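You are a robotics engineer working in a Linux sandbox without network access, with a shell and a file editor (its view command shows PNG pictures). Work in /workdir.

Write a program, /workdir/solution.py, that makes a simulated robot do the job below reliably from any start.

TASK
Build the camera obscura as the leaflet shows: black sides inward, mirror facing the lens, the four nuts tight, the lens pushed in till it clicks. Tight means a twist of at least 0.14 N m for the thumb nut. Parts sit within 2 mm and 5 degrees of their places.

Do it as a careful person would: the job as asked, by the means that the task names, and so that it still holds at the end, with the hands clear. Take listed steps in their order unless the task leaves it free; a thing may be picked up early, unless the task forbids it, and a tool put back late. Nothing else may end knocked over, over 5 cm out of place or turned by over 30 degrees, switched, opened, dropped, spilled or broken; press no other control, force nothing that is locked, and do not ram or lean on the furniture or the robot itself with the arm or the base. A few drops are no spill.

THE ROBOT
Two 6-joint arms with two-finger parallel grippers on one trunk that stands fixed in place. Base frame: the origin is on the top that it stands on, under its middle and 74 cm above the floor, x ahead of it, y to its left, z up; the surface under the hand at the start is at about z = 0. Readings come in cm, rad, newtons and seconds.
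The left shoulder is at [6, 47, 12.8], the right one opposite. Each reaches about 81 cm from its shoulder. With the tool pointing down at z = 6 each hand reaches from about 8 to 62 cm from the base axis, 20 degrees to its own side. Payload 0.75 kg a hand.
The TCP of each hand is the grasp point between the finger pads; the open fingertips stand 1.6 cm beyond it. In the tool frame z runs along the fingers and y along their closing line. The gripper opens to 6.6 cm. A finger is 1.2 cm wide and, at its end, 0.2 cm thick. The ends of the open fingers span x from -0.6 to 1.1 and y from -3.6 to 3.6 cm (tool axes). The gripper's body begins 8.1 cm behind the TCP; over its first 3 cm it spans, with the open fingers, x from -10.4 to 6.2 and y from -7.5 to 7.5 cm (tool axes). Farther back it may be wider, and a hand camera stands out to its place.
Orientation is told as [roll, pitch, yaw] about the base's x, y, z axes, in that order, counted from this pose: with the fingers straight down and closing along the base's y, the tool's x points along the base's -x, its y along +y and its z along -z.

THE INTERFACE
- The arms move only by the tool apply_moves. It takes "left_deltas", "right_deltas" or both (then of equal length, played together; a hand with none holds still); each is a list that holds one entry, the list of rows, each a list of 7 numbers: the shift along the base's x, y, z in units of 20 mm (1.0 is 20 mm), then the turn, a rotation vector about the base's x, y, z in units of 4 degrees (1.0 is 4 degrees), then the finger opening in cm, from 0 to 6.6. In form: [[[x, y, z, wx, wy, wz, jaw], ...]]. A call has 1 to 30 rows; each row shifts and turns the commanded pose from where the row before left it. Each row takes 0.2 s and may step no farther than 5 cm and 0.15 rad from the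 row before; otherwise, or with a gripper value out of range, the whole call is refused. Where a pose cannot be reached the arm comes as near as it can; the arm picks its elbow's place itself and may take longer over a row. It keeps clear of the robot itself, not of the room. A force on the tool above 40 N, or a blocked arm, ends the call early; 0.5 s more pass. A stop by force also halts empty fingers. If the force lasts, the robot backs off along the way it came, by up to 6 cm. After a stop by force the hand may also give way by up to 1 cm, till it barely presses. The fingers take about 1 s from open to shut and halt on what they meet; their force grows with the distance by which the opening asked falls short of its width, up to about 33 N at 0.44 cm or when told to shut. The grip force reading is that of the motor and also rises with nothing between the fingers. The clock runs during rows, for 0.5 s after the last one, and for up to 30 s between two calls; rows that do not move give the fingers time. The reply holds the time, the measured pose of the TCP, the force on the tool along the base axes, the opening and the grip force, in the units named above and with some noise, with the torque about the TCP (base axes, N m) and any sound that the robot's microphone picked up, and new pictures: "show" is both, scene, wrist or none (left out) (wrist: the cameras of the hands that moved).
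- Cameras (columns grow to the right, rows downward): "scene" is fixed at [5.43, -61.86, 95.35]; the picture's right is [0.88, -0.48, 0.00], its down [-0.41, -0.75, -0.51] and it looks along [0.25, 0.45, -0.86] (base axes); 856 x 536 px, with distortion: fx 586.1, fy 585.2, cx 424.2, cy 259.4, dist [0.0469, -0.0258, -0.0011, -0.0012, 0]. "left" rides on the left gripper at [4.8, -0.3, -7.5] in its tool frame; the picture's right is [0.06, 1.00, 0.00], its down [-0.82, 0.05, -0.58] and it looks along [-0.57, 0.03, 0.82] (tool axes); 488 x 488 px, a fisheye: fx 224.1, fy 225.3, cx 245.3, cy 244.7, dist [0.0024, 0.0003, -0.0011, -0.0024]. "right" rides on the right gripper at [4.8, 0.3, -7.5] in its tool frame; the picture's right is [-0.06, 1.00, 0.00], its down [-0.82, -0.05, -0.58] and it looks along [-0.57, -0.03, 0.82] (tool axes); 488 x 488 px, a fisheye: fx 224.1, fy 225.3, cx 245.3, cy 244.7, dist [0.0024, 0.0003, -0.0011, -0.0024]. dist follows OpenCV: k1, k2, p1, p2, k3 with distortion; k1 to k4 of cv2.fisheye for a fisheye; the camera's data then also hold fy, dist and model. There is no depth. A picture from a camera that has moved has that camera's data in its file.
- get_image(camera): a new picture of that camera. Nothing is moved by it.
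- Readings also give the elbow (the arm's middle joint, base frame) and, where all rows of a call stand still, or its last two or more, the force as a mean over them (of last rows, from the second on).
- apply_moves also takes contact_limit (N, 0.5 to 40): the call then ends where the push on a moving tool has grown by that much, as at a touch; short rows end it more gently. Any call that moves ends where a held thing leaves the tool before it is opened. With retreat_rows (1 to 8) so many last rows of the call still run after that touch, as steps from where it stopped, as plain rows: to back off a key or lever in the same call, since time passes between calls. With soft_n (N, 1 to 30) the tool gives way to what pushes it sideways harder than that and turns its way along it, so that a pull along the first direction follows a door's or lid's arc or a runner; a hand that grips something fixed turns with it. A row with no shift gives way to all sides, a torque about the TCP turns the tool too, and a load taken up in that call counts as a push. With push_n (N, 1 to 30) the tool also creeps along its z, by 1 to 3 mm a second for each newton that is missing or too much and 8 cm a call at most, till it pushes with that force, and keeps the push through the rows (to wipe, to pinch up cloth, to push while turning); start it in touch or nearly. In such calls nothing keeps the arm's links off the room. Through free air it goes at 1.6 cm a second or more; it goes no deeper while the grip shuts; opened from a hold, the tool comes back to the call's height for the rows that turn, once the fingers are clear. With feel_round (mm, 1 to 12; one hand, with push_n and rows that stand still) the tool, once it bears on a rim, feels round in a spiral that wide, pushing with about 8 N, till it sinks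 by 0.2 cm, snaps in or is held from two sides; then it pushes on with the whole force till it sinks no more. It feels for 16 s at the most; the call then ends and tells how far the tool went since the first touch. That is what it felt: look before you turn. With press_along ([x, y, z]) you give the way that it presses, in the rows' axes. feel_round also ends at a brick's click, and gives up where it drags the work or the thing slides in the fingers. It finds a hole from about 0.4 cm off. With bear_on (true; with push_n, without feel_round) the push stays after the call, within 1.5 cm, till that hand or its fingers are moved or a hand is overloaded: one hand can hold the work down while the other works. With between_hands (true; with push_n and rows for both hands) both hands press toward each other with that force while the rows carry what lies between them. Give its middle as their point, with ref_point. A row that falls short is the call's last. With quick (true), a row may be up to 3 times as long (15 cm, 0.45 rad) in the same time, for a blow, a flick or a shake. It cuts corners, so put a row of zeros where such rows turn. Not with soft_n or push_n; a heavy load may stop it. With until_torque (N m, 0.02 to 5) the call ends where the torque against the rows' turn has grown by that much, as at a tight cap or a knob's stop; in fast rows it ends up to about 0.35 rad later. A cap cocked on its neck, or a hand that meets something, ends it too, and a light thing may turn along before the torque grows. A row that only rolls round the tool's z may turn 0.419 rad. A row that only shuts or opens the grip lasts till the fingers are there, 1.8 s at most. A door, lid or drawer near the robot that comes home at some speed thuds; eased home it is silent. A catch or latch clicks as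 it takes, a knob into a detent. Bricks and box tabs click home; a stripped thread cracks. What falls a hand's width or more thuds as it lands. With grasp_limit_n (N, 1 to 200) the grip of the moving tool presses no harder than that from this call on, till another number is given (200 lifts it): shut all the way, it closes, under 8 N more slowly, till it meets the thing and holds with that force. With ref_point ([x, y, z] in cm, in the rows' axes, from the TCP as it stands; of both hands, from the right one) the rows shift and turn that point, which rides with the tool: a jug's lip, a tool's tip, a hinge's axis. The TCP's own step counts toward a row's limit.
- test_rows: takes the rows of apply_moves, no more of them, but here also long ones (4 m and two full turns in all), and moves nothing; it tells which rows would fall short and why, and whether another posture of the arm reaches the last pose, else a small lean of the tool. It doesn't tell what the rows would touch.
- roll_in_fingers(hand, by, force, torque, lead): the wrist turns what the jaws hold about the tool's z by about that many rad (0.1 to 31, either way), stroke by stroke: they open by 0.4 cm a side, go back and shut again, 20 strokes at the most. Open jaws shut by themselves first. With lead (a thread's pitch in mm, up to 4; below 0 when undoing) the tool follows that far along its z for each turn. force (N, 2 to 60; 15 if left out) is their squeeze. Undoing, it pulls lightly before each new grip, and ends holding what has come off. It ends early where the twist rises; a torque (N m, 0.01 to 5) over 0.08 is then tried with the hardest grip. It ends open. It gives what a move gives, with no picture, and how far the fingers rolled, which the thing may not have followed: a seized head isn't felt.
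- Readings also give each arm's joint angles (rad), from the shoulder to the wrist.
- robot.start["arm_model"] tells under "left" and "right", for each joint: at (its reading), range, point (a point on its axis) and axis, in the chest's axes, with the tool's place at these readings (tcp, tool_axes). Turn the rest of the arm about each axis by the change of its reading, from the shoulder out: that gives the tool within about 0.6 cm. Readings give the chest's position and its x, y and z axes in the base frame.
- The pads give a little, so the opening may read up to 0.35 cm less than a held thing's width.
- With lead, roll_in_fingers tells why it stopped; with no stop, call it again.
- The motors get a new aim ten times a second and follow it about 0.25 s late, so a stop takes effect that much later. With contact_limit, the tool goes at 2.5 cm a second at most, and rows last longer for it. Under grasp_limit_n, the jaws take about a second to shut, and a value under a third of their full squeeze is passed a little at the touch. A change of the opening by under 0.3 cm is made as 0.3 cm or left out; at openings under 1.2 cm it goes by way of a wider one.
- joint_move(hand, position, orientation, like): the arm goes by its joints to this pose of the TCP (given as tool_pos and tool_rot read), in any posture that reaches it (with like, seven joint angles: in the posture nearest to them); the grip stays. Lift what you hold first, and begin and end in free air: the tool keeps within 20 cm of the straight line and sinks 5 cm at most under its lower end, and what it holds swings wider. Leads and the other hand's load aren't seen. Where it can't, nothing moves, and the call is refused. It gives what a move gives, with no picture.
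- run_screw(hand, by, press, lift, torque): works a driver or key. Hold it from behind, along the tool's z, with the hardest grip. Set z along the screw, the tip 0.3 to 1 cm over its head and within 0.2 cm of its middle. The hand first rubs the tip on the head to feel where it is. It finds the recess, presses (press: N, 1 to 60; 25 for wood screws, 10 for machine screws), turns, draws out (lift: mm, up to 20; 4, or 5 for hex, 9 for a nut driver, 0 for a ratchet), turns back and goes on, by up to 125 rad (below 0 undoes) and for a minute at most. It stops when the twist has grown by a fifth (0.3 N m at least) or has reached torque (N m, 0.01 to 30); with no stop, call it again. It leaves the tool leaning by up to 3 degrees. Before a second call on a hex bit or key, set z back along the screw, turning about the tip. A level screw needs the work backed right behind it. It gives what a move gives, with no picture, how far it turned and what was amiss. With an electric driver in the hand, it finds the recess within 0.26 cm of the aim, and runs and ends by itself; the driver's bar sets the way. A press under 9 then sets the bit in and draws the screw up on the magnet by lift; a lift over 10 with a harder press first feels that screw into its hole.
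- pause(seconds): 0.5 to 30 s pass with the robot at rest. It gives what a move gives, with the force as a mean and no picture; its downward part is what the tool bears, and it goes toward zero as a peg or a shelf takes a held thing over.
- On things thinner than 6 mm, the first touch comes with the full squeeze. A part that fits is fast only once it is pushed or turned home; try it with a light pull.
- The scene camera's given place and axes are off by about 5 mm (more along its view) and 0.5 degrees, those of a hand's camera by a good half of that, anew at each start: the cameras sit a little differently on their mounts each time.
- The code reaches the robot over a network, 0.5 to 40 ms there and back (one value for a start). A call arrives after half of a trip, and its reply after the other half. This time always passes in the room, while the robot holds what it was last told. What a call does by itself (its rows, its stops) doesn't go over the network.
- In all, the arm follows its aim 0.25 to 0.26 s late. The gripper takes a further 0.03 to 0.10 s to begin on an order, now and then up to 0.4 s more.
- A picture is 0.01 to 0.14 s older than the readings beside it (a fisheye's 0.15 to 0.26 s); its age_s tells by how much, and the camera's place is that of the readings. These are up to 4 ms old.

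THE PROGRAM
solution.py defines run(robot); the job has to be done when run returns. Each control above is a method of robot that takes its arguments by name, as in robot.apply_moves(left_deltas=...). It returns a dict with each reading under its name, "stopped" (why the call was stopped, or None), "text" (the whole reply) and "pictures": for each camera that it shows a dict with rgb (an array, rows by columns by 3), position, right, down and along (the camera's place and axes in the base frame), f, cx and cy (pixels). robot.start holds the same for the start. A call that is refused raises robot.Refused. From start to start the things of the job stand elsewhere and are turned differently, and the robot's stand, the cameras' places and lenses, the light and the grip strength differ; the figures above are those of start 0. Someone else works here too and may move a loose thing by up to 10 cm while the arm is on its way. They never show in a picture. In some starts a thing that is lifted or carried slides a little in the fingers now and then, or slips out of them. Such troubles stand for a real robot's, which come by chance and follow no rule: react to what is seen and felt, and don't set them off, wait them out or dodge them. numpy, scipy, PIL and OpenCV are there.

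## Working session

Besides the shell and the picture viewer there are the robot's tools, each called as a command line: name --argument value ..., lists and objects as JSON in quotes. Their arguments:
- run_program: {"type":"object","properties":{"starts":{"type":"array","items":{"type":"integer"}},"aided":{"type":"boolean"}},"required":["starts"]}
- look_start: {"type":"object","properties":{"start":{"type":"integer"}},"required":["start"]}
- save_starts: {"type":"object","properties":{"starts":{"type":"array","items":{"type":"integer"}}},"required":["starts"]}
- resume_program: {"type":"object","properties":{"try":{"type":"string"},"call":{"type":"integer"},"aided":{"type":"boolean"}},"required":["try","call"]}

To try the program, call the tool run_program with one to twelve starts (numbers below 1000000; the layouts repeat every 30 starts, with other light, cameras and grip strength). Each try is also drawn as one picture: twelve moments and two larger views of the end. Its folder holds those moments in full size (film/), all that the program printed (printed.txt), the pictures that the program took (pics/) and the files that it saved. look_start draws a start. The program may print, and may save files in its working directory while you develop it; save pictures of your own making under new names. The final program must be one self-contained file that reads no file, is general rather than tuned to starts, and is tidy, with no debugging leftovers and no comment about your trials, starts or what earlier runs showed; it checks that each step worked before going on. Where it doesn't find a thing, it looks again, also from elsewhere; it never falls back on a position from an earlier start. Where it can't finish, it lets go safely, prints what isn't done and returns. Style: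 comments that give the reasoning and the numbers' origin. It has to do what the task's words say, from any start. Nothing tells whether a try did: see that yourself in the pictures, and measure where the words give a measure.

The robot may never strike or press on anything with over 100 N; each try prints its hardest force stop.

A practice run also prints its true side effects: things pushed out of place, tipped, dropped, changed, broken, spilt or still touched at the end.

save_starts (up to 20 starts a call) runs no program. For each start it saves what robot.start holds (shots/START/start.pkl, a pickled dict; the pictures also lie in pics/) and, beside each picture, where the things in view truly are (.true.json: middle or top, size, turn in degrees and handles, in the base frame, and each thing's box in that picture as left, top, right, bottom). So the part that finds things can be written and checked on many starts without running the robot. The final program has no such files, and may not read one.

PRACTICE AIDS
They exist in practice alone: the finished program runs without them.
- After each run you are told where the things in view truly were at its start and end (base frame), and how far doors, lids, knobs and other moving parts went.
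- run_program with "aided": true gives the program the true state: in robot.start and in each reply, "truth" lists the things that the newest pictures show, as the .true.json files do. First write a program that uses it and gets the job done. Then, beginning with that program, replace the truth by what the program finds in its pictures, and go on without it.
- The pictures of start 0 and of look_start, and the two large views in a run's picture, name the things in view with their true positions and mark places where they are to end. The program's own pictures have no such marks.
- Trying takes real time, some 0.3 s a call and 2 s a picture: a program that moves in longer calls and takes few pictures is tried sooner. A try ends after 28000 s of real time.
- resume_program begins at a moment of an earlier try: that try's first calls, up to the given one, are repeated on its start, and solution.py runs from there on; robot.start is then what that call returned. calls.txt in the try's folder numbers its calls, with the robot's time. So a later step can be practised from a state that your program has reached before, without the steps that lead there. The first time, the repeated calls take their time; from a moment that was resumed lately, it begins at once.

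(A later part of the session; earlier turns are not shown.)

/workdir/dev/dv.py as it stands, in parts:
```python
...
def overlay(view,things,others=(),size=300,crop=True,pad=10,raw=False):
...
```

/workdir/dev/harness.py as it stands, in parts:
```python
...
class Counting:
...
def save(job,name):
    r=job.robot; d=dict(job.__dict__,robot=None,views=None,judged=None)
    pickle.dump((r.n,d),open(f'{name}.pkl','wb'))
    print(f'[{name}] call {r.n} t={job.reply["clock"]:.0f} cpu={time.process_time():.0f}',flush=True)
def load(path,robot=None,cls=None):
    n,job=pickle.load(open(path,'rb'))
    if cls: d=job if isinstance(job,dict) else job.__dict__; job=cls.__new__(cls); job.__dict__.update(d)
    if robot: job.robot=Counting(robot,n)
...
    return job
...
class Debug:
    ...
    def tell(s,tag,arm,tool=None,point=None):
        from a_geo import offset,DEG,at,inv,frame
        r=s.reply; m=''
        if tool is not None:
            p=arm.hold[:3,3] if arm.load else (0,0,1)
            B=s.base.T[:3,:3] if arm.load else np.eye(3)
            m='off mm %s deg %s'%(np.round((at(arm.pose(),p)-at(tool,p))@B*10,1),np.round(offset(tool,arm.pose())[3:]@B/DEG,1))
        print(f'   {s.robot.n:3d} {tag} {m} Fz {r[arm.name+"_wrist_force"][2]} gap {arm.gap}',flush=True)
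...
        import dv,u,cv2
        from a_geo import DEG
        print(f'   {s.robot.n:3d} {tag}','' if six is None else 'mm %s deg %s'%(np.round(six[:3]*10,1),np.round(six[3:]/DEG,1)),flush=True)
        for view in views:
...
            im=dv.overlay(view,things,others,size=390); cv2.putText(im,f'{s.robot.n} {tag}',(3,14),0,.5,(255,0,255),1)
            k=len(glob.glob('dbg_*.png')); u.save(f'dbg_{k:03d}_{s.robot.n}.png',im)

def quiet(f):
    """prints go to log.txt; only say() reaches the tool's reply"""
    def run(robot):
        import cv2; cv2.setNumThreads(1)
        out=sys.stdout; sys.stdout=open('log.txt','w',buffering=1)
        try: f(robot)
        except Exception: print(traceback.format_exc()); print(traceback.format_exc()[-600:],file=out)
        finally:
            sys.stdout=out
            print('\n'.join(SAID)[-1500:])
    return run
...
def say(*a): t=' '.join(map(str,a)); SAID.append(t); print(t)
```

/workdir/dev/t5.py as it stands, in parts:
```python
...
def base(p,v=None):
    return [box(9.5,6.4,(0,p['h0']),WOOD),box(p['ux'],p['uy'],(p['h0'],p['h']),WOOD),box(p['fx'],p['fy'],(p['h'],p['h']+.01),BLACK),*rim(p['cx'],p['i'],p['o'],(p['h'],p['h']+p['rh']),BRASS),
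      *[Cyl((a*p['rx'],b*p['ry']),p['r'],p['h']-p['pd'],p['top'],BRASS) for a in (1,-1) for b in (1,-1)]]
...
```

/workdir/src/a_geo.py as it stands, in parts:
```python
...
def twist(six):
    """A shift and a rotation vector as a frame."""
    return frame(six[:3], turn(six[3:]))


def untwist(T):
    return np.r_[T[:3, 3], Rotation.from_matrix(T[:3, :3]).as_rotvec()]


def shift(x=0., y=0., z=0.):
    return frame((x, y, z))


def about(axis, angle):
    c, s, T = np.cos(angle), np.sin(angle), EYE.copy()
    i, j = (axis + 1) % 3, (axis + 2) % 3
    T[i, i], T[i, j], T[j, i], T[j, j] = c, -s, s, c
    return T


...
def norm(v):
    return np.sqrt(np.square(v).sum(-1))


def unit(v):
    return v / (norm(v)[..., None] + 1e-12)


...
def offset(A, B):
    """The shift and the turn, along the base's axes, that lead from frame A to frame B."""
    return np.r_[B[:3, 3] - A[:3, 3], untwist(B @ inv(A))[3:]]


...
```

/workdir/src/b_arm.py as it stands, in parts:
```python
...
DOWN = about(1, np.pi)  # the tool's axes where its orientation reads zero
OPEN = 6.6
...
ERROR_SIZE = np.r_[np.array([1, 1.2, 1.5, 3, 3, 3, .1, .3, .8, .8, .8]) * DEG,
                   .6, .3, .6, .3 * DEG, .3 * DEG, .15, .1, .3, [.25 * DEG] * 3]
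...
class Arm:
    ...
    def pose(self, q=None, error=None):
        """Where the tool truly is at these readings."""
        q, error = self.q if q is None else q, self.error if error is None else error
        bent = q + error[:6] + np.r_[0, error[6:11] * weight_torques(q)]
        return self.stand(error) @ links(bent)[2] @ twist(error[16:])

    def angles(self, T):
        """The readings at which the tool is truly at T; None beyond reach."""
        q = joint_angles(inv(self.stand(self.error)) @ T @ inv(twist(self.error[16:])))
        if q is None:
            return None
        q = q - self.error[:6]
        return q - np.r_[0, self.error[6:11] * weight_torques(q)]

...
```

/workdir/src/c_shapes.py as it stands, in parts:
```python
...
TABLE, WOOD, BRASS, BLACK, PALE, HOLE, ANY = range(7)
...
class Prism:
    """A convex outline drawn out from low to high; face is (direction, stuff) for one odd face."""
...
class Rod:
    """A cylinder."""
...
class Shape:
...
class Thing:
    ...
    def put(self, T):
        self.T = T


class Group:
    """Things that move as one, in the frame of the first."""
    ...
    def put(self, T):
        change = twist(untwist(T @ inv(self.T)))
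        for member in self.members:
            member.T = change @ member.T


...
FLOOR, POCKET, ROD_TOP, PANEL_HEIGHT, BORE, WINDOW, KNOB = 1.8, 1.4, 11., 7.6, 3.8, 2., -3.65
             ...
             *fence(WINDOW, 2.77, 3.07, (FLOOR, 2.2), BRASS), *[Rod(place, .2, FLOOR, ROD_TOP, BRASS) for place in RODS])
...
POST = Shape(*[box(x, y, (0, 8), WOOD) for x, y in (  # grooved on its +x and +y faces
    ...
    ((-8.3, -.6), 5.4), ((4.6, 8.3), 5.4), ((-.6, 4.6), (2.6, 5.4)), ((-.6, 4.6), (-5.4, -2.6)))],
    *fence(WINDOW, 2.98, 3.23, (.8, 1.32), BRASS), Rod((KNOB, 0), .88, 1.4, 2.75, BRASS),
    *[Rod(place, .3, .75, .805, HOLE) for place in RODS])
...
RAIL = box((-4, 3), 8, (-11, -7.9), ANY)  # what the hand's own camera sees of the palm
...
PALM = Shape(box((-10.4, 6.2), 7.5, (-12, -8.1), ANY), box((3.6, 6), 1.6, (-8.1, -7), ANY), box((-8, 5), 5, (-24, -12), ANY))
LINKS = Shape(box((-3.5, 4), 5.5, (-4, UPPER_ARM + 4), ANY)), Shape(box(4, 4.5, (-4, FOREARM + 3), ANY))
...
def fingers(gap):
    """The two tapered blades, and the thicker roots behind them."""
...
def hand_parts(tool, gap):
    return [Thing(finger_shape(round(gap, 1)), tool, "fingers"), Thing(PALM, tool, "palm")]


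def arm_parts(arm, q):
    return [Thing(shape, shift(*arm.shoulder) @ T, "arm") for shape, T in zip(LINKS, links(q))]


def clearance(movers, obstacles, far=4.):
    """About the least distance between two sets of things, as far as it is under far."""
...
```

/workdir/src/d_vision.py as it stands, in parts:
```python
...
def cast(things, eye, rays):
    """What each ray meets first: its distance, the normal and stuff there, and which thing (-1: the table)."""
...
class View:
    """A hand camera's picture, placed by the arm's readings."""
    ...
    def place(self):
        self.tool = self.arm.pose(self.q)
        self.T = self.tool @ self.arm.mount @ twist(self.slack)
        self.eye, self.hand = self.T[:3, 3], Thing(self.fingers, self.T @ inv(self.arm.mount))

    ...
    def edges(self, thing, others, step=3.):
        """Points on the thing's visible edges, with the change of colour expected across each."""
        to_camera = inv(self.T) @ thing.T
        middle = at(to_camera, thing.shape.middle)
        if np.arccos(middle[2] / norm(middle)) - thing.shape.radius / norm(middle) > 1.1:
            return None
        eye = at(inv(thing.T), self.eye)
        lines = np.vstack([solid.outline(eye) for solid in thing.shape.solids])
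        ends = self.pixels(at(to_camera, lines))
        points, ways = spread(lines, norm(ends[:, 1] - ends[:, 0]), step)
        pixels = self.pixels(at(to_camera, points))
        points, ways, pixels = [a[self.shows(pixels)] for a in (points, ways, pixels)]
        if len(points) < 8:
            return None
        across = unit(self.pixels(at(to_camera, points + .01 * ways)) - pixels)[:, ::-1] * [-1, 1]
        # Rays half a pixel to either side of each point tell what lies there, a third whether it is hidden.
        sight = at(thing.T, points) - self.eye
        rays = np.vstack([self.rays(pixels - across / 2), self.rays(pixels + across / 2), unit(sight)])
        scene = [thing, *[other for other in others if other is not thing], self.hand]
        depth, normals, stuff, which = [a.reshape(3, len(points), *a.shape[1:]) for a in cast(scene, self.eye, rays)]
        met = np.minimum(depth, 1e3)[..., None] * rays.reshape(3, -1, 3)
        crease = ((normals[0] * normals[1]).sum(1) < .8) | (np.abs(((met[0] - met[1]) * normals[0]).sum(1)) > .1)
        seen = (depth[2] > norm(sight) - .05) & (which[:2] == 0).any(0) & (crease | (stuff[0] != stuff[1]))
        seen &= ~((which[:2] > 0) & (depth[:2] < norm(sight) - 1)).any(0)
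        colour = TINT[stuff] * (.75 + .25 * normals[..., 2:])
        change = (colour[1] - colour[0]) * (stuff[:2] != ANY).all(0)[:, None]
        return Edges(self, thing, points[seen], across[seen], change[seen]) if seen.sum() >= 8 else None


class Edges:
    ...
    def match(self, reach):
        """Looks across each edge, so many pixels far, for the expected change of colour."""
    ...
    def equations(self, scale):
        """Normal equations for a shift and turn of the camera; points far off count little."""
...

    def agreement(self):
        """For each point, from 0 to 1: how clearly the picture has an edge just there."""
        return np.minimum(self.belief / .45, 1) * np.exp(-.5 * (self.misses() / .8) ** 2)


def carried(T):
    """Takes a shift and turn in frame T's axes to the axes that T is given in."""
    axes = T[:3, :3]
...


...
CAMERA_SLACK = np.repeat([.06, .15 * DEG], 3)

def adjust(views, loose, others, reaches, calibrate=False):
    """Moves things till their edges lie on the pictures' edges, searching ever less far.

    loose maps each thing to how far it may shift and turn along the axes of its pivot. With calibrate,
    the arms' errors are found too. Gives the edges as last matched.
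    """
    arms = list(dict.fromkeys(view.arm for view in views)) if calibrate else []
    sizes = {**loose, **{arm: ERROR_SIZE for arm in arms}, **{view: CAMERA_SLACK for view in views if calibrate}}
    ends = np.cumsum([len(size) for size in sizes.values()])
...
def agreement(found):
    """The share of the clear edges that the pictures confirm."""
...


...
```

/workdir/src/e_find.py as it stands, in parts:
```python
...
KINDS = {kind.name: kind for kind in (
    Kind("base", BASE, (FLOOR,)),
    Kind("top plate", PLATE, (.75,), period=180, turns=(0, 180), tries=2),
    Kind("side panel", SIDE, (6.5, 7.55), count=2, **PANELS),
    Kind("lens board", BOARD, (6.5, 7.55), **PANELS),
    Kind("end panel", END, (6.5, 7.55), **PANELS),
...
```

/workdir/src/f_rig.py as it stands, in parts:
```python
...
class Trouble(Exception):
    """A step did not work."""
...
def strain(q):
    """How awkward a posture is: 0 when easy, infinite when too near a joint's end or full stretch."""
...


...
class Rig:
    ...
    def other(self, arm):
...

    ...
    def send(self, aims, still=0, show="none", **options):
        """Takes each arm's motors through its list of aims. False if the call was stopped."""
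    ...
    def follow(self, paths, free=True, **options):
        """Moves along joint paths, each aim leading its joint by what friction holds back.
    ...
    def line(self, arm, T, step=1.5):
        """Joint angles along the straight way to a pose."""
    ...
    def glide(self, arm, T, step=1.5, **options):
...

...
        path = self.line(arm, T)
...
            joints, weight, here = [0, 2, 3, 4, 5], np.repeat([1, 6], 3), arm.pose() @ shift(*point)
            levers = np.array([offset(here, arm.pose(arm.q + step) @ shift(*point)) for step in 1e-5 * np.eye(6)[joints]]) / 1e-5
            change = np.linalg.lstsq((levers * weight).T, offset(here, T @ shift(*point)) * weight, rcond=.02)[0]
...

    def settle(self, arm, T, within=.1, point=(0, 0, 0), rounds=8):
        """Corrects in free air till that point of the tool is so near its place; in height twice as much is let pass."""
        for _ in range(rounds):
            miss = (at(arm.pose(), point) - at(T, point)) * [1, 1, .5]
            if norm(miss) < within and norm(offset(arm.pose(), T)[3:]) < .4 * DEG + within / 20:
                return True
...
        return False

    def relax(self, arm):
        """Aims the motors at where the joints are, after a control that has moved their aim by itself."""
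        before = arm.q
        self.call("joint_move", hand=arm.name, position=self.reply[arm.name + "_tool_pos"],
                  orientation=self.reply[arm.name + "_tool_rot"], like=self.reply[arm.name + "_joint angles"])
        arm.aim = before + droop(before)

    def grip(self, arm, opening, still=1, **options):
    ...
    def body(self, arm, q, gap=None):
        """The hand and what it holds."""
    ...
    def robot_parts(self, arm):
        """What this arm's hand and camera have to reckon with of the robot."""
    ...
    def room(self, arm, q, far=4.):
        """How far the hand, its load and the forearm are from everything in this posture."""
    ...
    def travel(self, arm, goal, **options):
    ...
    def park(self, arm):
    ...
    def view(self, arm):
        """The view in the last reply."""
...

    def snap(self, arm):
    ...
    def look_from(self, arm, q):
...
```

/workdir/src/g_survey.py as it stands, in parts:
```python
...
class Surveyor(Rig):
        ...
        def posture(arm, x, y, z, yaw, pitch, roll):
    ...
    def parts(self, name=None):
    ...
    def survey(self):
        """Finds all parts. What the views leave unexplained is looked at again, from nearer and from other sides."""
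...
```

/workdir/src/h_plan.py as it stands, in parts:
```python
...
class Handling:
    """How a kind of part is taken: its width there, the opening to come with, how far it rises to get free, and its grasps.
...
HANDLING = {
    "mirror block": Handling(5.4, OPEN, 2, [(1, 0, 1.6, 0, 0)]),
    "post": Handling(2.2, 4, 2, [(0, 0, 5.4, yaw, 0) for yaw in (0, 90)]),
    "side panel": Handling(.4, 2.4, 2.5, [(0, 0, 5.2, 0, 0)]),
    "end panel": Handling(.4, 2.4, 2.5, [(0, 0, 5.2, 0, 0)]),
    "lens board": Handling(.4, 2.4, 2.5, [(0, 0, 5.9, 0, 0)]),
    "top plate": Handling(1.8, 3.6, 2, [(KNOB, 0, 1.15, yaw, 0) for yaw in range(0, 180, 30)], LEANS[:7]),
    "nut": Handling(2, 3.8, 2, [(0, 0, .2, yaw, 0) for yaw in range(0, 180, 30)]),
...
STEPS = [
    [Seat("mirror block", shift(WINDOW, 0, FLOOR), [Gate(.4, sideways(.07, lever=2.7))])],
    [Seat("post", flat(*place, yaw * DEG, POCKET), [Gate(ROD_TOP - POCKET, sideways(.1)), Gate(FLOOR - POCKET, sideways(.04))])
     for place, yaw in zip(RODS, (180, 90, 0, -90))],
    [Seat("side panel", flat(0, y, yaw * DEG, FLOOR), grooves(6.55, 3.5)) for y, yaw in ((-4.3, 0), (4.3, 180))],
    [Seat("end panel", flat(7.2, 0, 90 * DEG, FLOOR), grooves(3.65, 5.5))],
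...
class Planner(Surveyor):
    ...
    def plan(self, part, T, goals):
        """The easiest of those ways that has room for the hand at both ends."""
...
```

View /workdir/a.png

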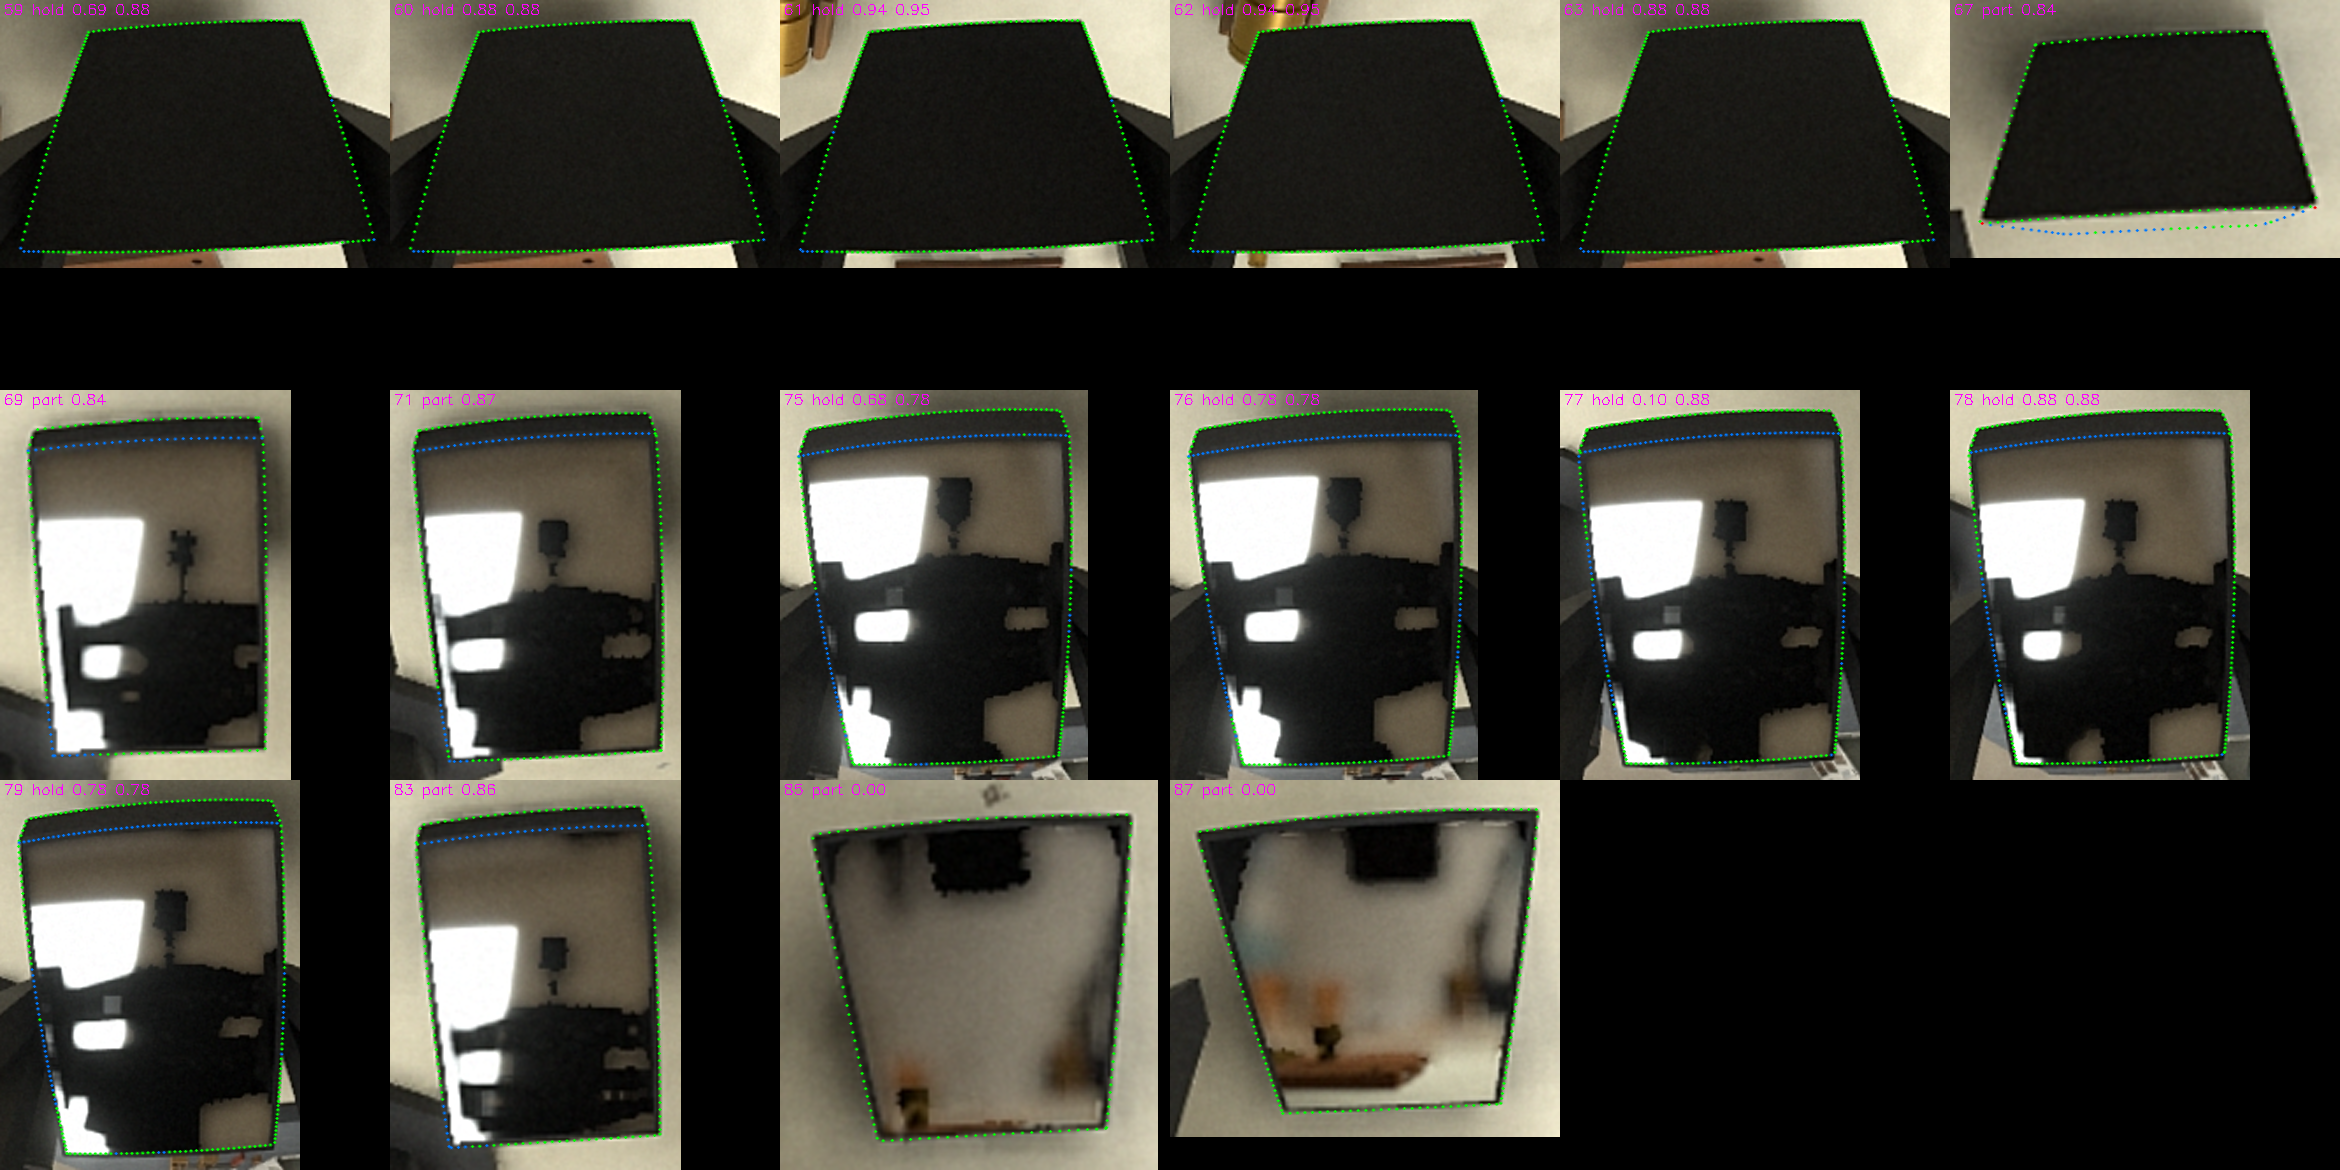

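```bash
cd /workdir
python - <<'E'
p='src/c_shapes.py'; s=open(p).read()
s=s.replace('''MIRROR = Shape(Prism([(0, -2.7), (0, 2.7), (6.2, 2.7), (.9, -2.7)], -2.7, 2.7, BLACK, "y", ((-1, 0, 1), ANY)))''',
'''MIRROR = Shape(Prism([(0, -2.7), (0, 2.7), (6.2, 2.7), (.9, -2.7)], -2.7, 2.7, BLACK, "y"),
               Prism([(1, -2.56), (6.02, 2.56), (6.08, 2.56), (1.06, -2.56)], -2.5, 2.5, ANY, "y"))''')
s=s.replace("Rod((KNOB, 0), .76, 1.4, 2.75, BRASS)","Rod((KNOB, 0), .88, 1.4, 2.75, BRASS)")
open(p,'w').write(s)

p='src/d_vision.py'; s=open(p).read()
old=s[s.index('def adjust('):s.index('def agreement(')]
new='''def adjust(views, loose, others, reaches, calibrate=False, shaky={}):
    """Moves things till their edges lie on the pictures' edges, searching ever less far.

    loose maps each thing to how far it may shift and turn along the axes of its pivot, shaky does the same for
    cameras. With calibrate, the arms' errors are found too. Gives the edges as last matched.
    """
    arms = list(dict.fromkeys(view.arm for view in views)) if calibrate else []
    shaky = dict.fromkeys(views, CAMERA_SLACK) if calibrate else shaky
    sizes = {**loose, **dict.fromkeys(arms, ERROR_SIZE), **shaky}
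    ends = np.cumsum([len(size) for size in sizes.values()])
    index = {key: np.arange(end - len(sizes[key]), end) for key, end in zip(sizes, ends)}
    stiffness, guess = 1 / np.square(np.concatenate(list(sizes.values()))), {thing: thing.T for thing in loose}
    owner = {member: thing for thing in loose for member in thing.members}
    x = np.concatenate([np.zeros(6 * len(loose)), *[arm.error for arm in arms], *[view.slack for view in shaky]])
    for number, reach in enumerate(reaches):
        if number % 2 == 0:
            found = [view.edges(member, [*owner, *others]) for view in views for member in owner]
            found = [edges for edges in found if edges]
            levers = {view: np.array([untwist(inv(view.tool @ view.arm.mount) @ view.arm.pose(view.q, view.arm.error + nudge)
                                              @ view.arm.mount) for nudge in 1e-5 * np.eye(len(ERROR_SIZE))]).T / 1e-5
                      for view in views if calibrate}
        for edges in found:
            edges.match(reach)
        for scale in np.maximum(reach * np.array([.6, .3, .15]), .5):
            H, g = np.diag(stiffness), -stiffness * x
            for edges in found:
                view, thing, (A, b) = edges.view, owner[edges.thing], edges.equations(scale)
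                M, where = -carried(inv(view.T) @ thing.T @ thing.pivot), index[thing]
                if calibrate:
                    M, where = np.c_[M, levers[view]], np.r_[where, index[view.arm]]
                if view in shaky:
                    M, where = np.c_[M, np.eye(6)], np.r_[where, index[view]]
                H[np.ix_(where, where)] += M.T @ A @ M
                g[where] += M.T @ b
            x = x + np.linalg.solve(H, g)
            for thing in loose:
                thing.put(guess[thing] @ thing.pivot @ twist(x[index[thing]]) @ inv(thing.pivot))
            for arm in arms:
                arm.error = x[index[arm]]
            for view in shaky:
                view.slack = x[index[view]]
                view.place()
    return found


'''
s=s.replace(old,new)
s=s.replace('''        scene = [thing, *[other for other in others if other is not thing], self.hand]''','''        scene = [thing, *[other for other in others if other is not thing], self.hand, *self.robot]''')
open(p,'w').write(s)

p='src/h_plan.py'; s=open(p).read()
s=s.replace('Handling(1.52, 3.4','Handling(1.8, 3.6')
open(p,'w').write(s)
E
cat > src/i_hand.py <<'E'
from h_plan import *

# ---------------------------------------------------------------- watching the work

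# How far things may lie off in a new picture: three shifts and three turns.
NEARBY = np.array([1, 1, .1, .001, .001, .1])  # a thing on the table
IN_HAND = np.array([.2, .005, .2, .002, .05, .002])  # along the tool's axes: the fingers centre and square what they hold
ASTRAY = np.array([.3, .3, .3, .05, .05, .05])  # a part that should be in its seat
WATCHER = np.repeat([.3, .4 * DEG], 3)  # one hand's camera, as judged from the other hand
FAR_OFF, CLOSE = (14, 10, 7, 4, 2.5, 1.5), (5, 3, 2, 1.5)  # how many pixels far edges are sought, round by round


class Watcher(Planner):
    """While one hand works, the other looks on from the side. A hand's own camera cannot tell how a part has slid in it."""

    def refit(self, views, thing, play, reaches, **options):
        """Fits a thing to these pictures, and gives how well it then agrees."""
        others = [other for other in self.things + [arm.load for arm in self.arms] if other and other not in thing.members]
        return agreement(adjust(views, {thing: play}, others, reaches, **options))

    def best_fit(self, views, thing, frames, play, reaches):
        """Fits a thing from each of these frames and keeps the best, the first if they are about as good."""
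        fits = []
        for T in frames:
            thing.put(T)
            fits.append((self.refit(views, thing, play, reaches), thing.T))
        best = np.argmax([fit + .03 * (number == 0) for number, (fit, _) in enumerate(fits)])
        thing.put(fits[best][1])
        self.show(getattr(thing, "name", "build")[:6] + " " + " ".join("%.2f" % f for f, _ in fits), views, thing.members, offset(frames[0], thing.T))  # dev
        return fits[best][0]

    def side_views(self, arm, holder, postures):
        """Postures from which this arm's camera sees the other's load when that has these postures, the best first."""
        bodies = [self.body(holder, q) for q in postures]
        skin = holder.load.shape.skin
        points = np.vstack([at(body[-1].T, skin[::len(skin) // 20 + 1]) for body in bodies])
        middle, closing, choices = points.mean(0), bodies[0][0].T[:3, 1], []
        homeward = np.arctan2(*(arm.shoulder - middle)[1::-1])
        for side, up, far, lean, roll in np.random.default_rng(0).uniform([-1.9, .3, 15, 0, -2], [1.9, .9, 30, .9, 2], (700, 5)):
            level = about(2, homeward + side + np.pi)
            sight, tool = (level @ about(1, up))[:3, 0], level @ about(1, -lean) @ about(2, roll) @ DOWN
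            if sight @ (tool @ arm.mount)[:3, 2] > .75:
                q = arm.angles(shift(*middle - far * sight - at(tool, arm.mount[:3, 3])) @ tool)
                choices.append((strain(q) + (far / 20) ** 2 + 2 * up ** 2 + 2 * (1 - abs(sight @ closing)) ** 2, q))
        seen, way = [], [part for q, body in zip(postures, bodies) for part in body + arm_parts(holder, q)]
        for cost, q in sorted(choices, key=lambda choice: choice[0]):
            hand = hand_parts(arm.pose(q), OPEN) if cost < np.inf and len(seen) < 12 else None
            if hand and clearance(hand + arm_parts(arm, q)[1:], way) > 3 and self.room(arm, q) > 2.5:
                eye = at(hand[0].T, arm.mount[:3, 3])
                blinds = self.things + [Thing(RAIL_SHAPE, hand[0].T), hand[0]] + [part for body in bodies for part in body[:2]]
                seen.append((cost + 6 * np.mean(cast(blinds, eye, unit(points - eye))[0] < norm(points - eye) - .3), q))
        return [q for _, q in sorted(seen, key=lambda choice: choice[0])]

    def look_on(self, holder, low):
        """Brings the free hand to where it sees the held part, now and in the low posture."""
        arm = self.other(holder)
        arm.jaw = OPEN
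        for q in self.side_views(arm, holder, [holder.q, low])[:3]:
            try:
                return self.travel(arm, q)
            except Trouble:
                continue
        raise Trouble("the work cannot be seen from the side")

    def see_build(self, arm, reaches):
        """Takes a picture with each hand, and finds the camera obscura as built so far in them, as this arm's readings place it."""
        self.send({one: [] for one in self.arms}, 2, "wrist")
        views = [self.view(arm), self.view(self.other(arm))]
        if arm.load:
            arm.load.T = arm.pose() @ arm.hold
        before = self.base.T  # dev
        fit = self.refit(views, Group(*self.built), NEARBY, reaches, shaky={views[1]: WATCHER})
        self.show("build %.2f" % fit, views, self.built, offset(before, self.base.T))  # dev
        print("      watcher slack", views[1].slack[:3] * 10, views[1].slack[3:] / DEG)  # dev
        return views, fit

    def see_load(self, views):
        """Measures how the part lies in the fingers. It may have slid down and swung since it was last seen."""
        arm = views[0].arm
        part, tool = arm.load, arm.pose()
        part.pivot = inv(arm.hold)
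        frames = [shift(z=-slid) @ tool @ about(1, swung * DEG) @ arm.hold for slid, swung in ((0, 0), (.5, 0), (1, 0), (.4, 6), (.4, -6))]
        # A round thing may also be turned about its own axis.
        play = IN_HAND + .05 * np.r_[0, 0, 0, np.abs(arm.hold[:3, 2])] * (part.name == "top plate")
        fit = self.best_fit(views, part, frames, play, CLOSE)
        arm.hold, part.pivot = inv(tool) @ part.T, EYE
        return fit


# ---------------------------------------------------------------- taking and placing


class Insertion:
    """Takes a held part through the gates of its seat.

    A part that slides over a rim would turn in the fingers, so it dabs instead: down till it is through or
    pushes a few newtons, up again, and down at the place that the misses so far leave likeliest.
    """

    def __init__(self, rig, arm, seat, T):
        self.rig, self.arm, self.seat, self.home = rig, arm, seat, rig.base.T @ T
        self.out, self.found, self.pose = rig.base.T[:3, :3] @ seat.out, np.zeros(6), seat.gates[0].pose
        self.idle = []  # what the joints' friction makes the force read while the part moves in freely

    def tool(self, height, aside=0):
        return shift(*self.out * height) @ self.home @ twist(self.found + aside) @ self.pose @ inv(self.arm.hold)

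    def where(self):
        """The part's height, and how far it lies off its way."""
        T = self.arm.pose() @ self.arm.hold @ inv(self.pose)
        height = (T[:3, 3] - self.home[:3, 3]) @ self.out
        return height, untwist(inv(shift(*self.out * height) @ self.home) @ T) - self.found

    def step(self, height, aside=0, free=False):
        """Moves the part to that height. Gives the height reached, and how hard the part is then pushed in."""
        arm, before = self.arm, self.where()[0]
        self.rig.approach(arm, self.tool(height, aside), arm.hold[:3, 3], .012 if free else 1, free=free)
        reached, force = self.where()[0], self.rig.reply[arm.name + "_wrist_force"] @ self.out
        if free and before - reached > .15 and reached < height + .15:
            self.idle.append(force)
        push = force - np.median(self.idle[-5:] or [4])
        self.rig.tell("   step %.2f h %.2f push %.1f" % (height, reached, push), arm, self.tool(reached))  # dev
        return reached, push

    def dab(self, aside, floor):
        """Steps in till the part is past that height, or held up. Gives the height."""
        aim = height = self.where()[0]
        while height > floor and height - aim < 1:
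            aim, before = aim - .2, height
            height, push = self.step(aim, aside)
            if push > 3 and before - height < .15 or push > 7:
                break
        return height

    def pass_gate(self, gate):
        ways = gate.ways
        # The pictures leave about 0.7 mm and 0.4 degrees of doubt, now and then much more.
        doubt = np.repeat([.07, .4 * DEG], 3) * np.random.default_rng(0).standard_t(4, (600, 6))
        measure = np.linalg.pinv((ways * [1, 1, 1, 5, 5, 5]).T) * [1, 1, 1, 5, 5, 5]
        guesses = doubt @ measure.T
        near = np.exp(-.4 * np.square(guesses[:, None] - guesses).sum(2))
        dabs, lead, rim = [], np.zeros(6), gate.level
        for count in range(10 * len(ways) + 4):
            belief = np.ones(len(guesses))
            for height, landed in dabs:
                hit = 1 / (1 + np.abs(guesses - landed).max(1) ** 6)
                belief *= .02 + hit if height < rim - .25 else 1 - .9 * hit
            aside = guesses[np.argmax(near @ belief)] @ ways * bool(dabs)
            self.step(rim + .55, aside + lead, True)
            self.step(rim + .25, aside + lead, True)
            height, off = self.dab(aside + lead, rim - .25), self.where()[1]
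            print("  gate %.1f dab %d h %.2f want" % (gate.level, count, height), (measure @ aside).round(1), "landed", (measure @ off).round(1))  # dev
            if height < rim - .25:
                self.found += .7 * (measure @ off) @ ways
                self.counts.append(count + 1)  # dev
                return True
            if height > gate.level + .35:  # it has slid in the fingers, or something else is in the way
                return False
            dabs.append((height, measure @ off))
            rim = max(height for height, _ in dabs)
            lead[:3] += .4 * (aside - off)[:3]
        return False

    def slide(self, end):
        """Goes on to that height, in steps short enough to stop at a jam."""
        height, push = self.where()[0], 0
        for _ in range(30):
            if height < end + .2 or push > 9:
                break
            height, push = self.step(max(end, height - .7), 0, push < 4)
        return height < end + .2

    def run(self):
        self.counts = []  # dev
        for gate in self.seat.gates:
            self.pose = gate.pose
            if not (self.slide(gate.level + .9) and self.pass_gate(gate)):
                return False
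        self.pose = EYE
        return self.slide(.4) and self.dab(0, -.4) < .25


class Hands(Watcher):
    def see_part(self, view, part, reaches):
        turns = (0, 90, 180, 270) if part.name == "post" else (0,)
        return self.best_fit([view], part, [part.T @ about(2, angle * DEG) for angle in turns], NEARBY, reaches)

    def take(self, part, goals):
        for _ in range(4):
            cost, arm, grasp, goal = self.plan(part, part.T, goals)
            if arm is None:
                raise Trouble("no grasp for the " + part.name)
            handling = HANDLING[part.name]
            self.park(self.other(arm))
            arm.jaw = handling.opening
            before = part.T
            self.see_part(self.look_from(arm, arm.angles(part.T @ grasp @ shift(z=-6))), part, FAR_OFF)
            if norm(offset(before, part.T)[3:]) < .3:
                break
        print("  take", part.name, arm.name, "cost %.1f lean %.0f" % (cost, np.arccos(-grasp[2, 2]) / DEG))  # dev
        self.settle(arm, part.T @ grasp @ shift(z=-3), .2)
        self.see_part(self.snap(arm), part, CLOSE)
        tool = part.T @ grasp
        self.settle(arm, tool, .1, (0, 0, 1))
        self.tell("at grasp", arm, tool)  # dev
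        self.grip(arm, 0)
        self.tell("shut", arm, tool)  # dev
        # The fingers centre the part along their closing line; along the other two axes it lies as they met it.
        arm.load, arm.hold = part, shift(*(inv(arm.pose()) @ tool)[:3, 3] * [1, 0, 1]) @ inv(grasp)
        self.things.remove(part)
        self.glide(arm, shift(z=handling.rise + 1) @ arm.pose(), 1)
        return arm, goal

    def aim_at(self, arm, seat, T):
        """Brings the held part to just before its seat; T is its frame on the base."""
        def tool(height):
            return self.base.T @ shift(*seat.out * height) @ T @ seat.gates[0].pose @ inv(arm.hold)

        self.travel(arm, arm.angles(tool(seat.depth + 2.2)))
        self.look_on(arm, arm.angles(tool(0)))
        self.see_load(self.see_build(arm, FAR_OFF)[0])
        self.settle(arm, tool(seat.depth + 1), .15, arm.hold[:3, 3], 3)
        self.see_load(self.see_build(arm, CLOSE)[0])

    def let_go(self, arm):
        part = arm.load
        part.T = arm.pose() @ arm.hold
        self.grip(arm, HANDLING[part.name].loose)
        arm.load = None
        self.things.append(part)
        self.glide(arm, arm.pose() @ shift(z=-5))
E
python - <<'E'
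p='/workdir/src/f_rig.py'; s=open(p).read()
old=s[s.index('    def nudge(self'):s.index('    def relax(self')]
new='''    def approach(self, arm, T, point, spare=.006, **options):
        """A short move to pose T. If the shoulder, by far the stickiest joint, would turn by less than spare, it
        rests, and the other joints bring this point of the tool to its place."""
        path = self.line(arm, T)
        if len(path) == 1 and abs(path[0, 1] - arm.q[1]) < spare:
            joints, weight, here = [0, 2, 3, 4, 5], np.repeat([1, 6], 3), arm.pose() @ shift(*point)
            levers = np.array([offset(here, arm.pose(arm.q + step) @ shift(*point)) for step in 1e-5 * np.eye(6)[joints]]) / 1e-5
            change = np.linalg.lstsq((levers * weight).T, offset(here, T @ shift(*point)) * weight, rcond=.02)[0]
            path = np.array([arm.q + np.insert(change, 1, 0)])
        return self.follow({arm: path}, **options)

    def settle(self, arm, T, within=.1, point=(0, 0, 0), rounds=8):
        """Corrects in free air till that point of the tool is so near its place; in height twice as much is let pass."""
        for _ in range(rounds):
            miss = (at(arm.pose(), point) - at(T, point)) * [1, 1, .5]
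            if norm(miss) < within and norm(offset(arm.pose(), T)[3:]) < .4 * DEG + within / 20:
                return True
            self.approach(arm, T, point)
        return False

'''
s=s.replace(old,new)
s=s.replace('''        return View(arm, self.reply["pictures"][arm.name], self.robot_parts(arm) + arm_parts(arm, arm.q)[:1])''','''        robot = [part for part in self.robot_parts(arm) if part.name not in KINDS]
        return View(arm, self.reply["pictures"][arm.name], robot + arm_parts(arm, arm.q)[:1])''')
open(p,'w').write(s)
p='/workdir/src/c_shapes.py'; s=open(p).read()
s=s.replace("PALM = Shape(","RAIL_SHAPE = Shape(RAIL)\nPALM = Shape(")
open(p,'w').write(s)
p='/workdir/dev/harness.py'; s=open(p).read()
old=s[s.index('    def show(s'):s.index('def quiet')]
new='''    def show(s,tag,views,things,six=None):
        import dv,u,cv2
        from a_geo import DEG
        print(f'   {s.robot.n:3d} {tag}','' if six is None else 'mm %s deg %s'%(np.round(six[:3]*10,1),np.round(six[3:]/DEG,1)),flush=True)
        for view in views:
            others=[t for t in s.things+[a.load for a in s.arms] if t and t not in things]
            im=dv.overlay(view,things,others,size=390); cv2.putText(im,f'{s.robot.n} {tag}',(3,14),0,.5,(255,0,255),1)
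            k=len(glob.glob('dbg_*.png')); u.save(f'dbg_{k:03d}_{s.robot.n}.png',im)

'''
s=s.replace(old,new)
s=s.replace('''    if robot: job.robot=Counting(robot,n)''','''    if robot: job.robot=Counting(robot,n)
    import e_find
    for t in job.things+[a.load for a in job.arms if a.load]:
        if t.name in e_find.KINDS: t.kind=e_find.KINDS[t.name]; t.shape=t.kind.shape''')
open(p,'w').write(s)
E
cat > solution.py <<'E'
import os; os.environ['OPENBLAS_NUM_THREADS']='1'
import sys; sys.path.insert(0,'/workdir/dev')
from harness import *
from i_hand import *
class J(Hands,Debug): pass
@quiet
def run(robot):
    job=J(Counting(robot)); job.survey(); job.built=[job.base]; save(job,'survey')
    for n,step in enumerate(STEPS[:5]):
        seats=list(step)
        while seats:
            goals=job.goals(seats)
            part=min([p for p in job.parts(seats[0].name) if p not in job.built],key=lambda p:job.plan(p,p.T,goals)[0])
            arm,goal=job.take(part,goals); seat=goal.seat
            T=min(seat.frames,key=lambda F:norm(offset(job.base.T@F,goal.T)[3:]))
            job.aim_at(arm,seat,T)
            ins=Insertion(job,arm,seat,T); ok=ins.run()
            h=ins.where()[0]; job.see_load(job.see_build(arm,CLOSE)[0]); e=untwist(inv(job.base.T@T)@part.T)
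            say(part.name[:4],arm.name[0],ok,ins.counts,'h %.2f'%h,(e[:3]*10).round(1),job.robot.n)
            if not ok: return
            job.let_go(arm); v,_=job.see_build(arm,CLOSE); job.best_fit(v,part,[job.base.T@T,shift(z=.4)@job.base.T@T],ASTRAY,CLOSE)
            part.T=job.base.T@T; job.built.append(part); seats.remove(seat)
            print('play',job.left.play*1e3,job.right.play*1e3)
        save(job,'step%d'%n)
E
```

```text
(no output)
```

run_program --starts '[21,24]'

```text
start 21: the program crashed; ended at 0 s after 0 calls; force stops 0; side effects: none; picture: runs/030_start21/film.png
truly, at the start (base frame, cm): camera base middle [17.4, 3.7, 5.5], turned 94.0 degrees; mirror block middle [25.8, -42.9, 3.1], turned -45.0 degrees; grooved post middle [42.7, 18.1, 4.0], turned 17.0 degrees; grooved post middle [47.8, 30.8, 4.0], turned 152.0 degrees; grooved post middle [54.8, 25.6, 4.0], turned 124.0 degrees; grooved post middle [35.8, 15.3, 4.0], turned 41.0 degrees; side panel middle [23.3, 22.6, 4.6], turned -103.0 degrees; side panel middle [33.9, 25.4, 4.6], turned -84.0 degrees; end panel middle [36.2, 39.6, 4.6], turned -110.0 degrees; lens board middle [23.8, 37.6, 4.6], turned -123.0 degrees; top plate middle [16.3, -19.6, 1.4], turned -160.0 degrees; frosted screen middle [52.7, -41.5, 0.7], turned 100.0 degrees; viewing hood middle [37.8, 4.9, 2.8], turned 78.0 degrees; thumb nut middle [60.0, 30.2, 0.6], turned 123.0 degrees; thumb nut middle [30.3, -3.0, 0.6], turned 1.0 degrees; thumb nut middle [39.1, -7.6, 0.6], turned -122.0 degrees
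truly, at the end (base frame, cm): camera base middle [17.4, 3.7, 5.5], turned 94.0 degrees; mirror block middle [25.8, -42.9, 3.1], turned -45.0 degrees; grooved post middle [42.7, 18.1, 4.0], turned 17.0 degrees; grooved post middle [47.8, 30.8, 4.0], turned 152.0 degrees; grooved post middle [54.8, 25.6, 4.0], turned 124.0 degrees; grooved post middle [35.8, 15.3, 4.0], turned 41.0 degrees; side panel middle [23.3, 22.6, 4.6], turned -103.0 degrees; side panel middle [33.9, 25.4, 4.6], turned -84.0 degrees; end panel middle [36.2, 39.6, 4.6], turned -110.0 degrees; lens board middle [23.8, 37.6, 4.6], turned -123.0 degrees; top plate middle [16.3, -19.6, 1.4], turned -160.0 degrees; frosted screen middle [52.7, -41.5, 0.7], turned 100.0 degrees; viewing hood middle [37.8, 4.9, 2.8], turned 78.0 degrees; thumb nut middle [60.0, 30.2, 0.6], turned 123.0 degrees; thumb nut middle [30.3, -3.0, 0.6], turned 1.0 degrees; thumb nut middle [39.1, -7.6, 0.6], turned -122.0 degrees
Traceback (most recent call last):
  File "solution.py", line 4, in <module>
    from i_hand import *
  File "/workdir/src/i_hand.py", line 1, in <module>
    from h_plan import *
  File "/workdir/src/h_plan.py", line 1, in <module>
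    from g_survey import *
  File "/workdir/src/g_survey.py", line 1, in <module>
    from f_rig import *
  File "/workdir/src/f_rig.py", line 1, in <module>
    from e_find import *
  File "/workdir/src/e_find.py", line 1, in <module>
    from d_vision import *
  File "/workdir/src/d_vision.py", line 46
    fdef adjust(views, loose, others, reaches, calibrate=False, shaky={}):
         ^^^^^^
SyntaxError: invalid syntax

start 24: the program crashed; ended at 0 s after 0 calls; force stops 0; side effects: none; picture: runs/030_start24/film.png
truly, at the start (base frame, cm): camera base middle [17.8, -8.7, 5.5], turned -102.0 degrees; mirror block middle [27.6, -45.2, 3.1], turned -94.0 degrees; grooved post middle [26.8, 5.2, 4.0], turned 148.0 degrees; grooved post middle [36.1, -16.0, 4.0], turned 80.0 degrees; grooved post middle [13.9, 19.2, 4.0], turned -11.0 degrees; grooved post middle [35.9, 9.7, 4.0], turned -45.0 degrees; side panel middle [7.9, 9.7, 4.6], turned -60.0 degrees; side panel middle [18.5, 13.3, 4.6], turned -90.0 degrees; end panel middle [26.6, 17.8, 4.6], turned -88.0 degrees; lens board middle [6.7, 29.8, 4.6], turned -56.0 degrees; top plate middle [21.8, -31.9, 1.4], turned -165.0 degrees; frosted screen middle [-4.3, -29.0, 0.7], turned -68.0 degrees; viewing hood middle [22.8, -59.9, 2.8], turned -81.0 degrees; thumb nut middle [37.3, -22.9, 0.6], turned 71.0 degrees; thumb nut middle [-1.7, -21.6, 0.6], turned 85.0 degrees; thumb nut middle [30.9, -19.6, 0.6], turned -100.0 degrees
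truly, at the end (base frame, cm): camera base middle [17.8, -8.7, 5.5], turned -102.0 degrees; mirror block middle [27.6, -45.2, 3.1], turned -94.0 degrees; grooved post middle [26.8, 5.2, 4.0], turned 148.0 degrees; grooved post middle [36.1, -16.0, 4.0], turned 80.0 degrees; grooved post middle [13.9, 19.2, 4.0], turned -11.0 degrees; grooved post middle [35.9, 9.7, 4.0], turned -45.0 degrees; side panel middle [7.9, 9.7, 4.6], turned -60.0 degrees; side panel middle [18.5, 13.3, 4.6], turned -90.0 degrees; end panel middle [26.6, 17.8, 4.6], turned -88.0 degrees; lens board middle [6.7, 29.8, 4.6], turned -56.0 degrees; top plate middle [21.8, -31.9, 1.4], turned -165.0 degrees; frosted screen middle [-4.3, -29.0, 0.7], turned -68.0 degrees; viewing hood middle [22.8, -59.9, 2.8], turned -81.0 degrees; thumb nut middle [37.3, -22.9, 0.6], turned 71.0 degrees; thumb nut middle [-1.7, -21.6, 0.6], turned 85.0 degrees; thumb nut middle [30.9, -19.6, 0.6], turned -100.0 degrees
Traceback (most recent call last):
  File "solution.py", line 4, in <module>
    from i_hand import *
  File "/workdir/src/i_hand.py", line 1, in <module>
    from h_plan import *
  File "/workdir/src/h_plan.py", line 1, in <module>
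    from g_survey import *
  File "/workdir/src/g_survey.py", line 1, in <module>
    from f_rig import *
  File "/workdir/src/f_rig.py", line 1, in <module>
    from e_find import *
  File "/workdir/src/e_find.py", line 1, in <module>
    from d_vision import *
  File "/workdir/src/d_vision.py", line 46
    fdef adjust(views, loose, others, reaches, calibrate=False, shaky={}):
         ^^^^^^
SyntaxError: invalid syntax
```

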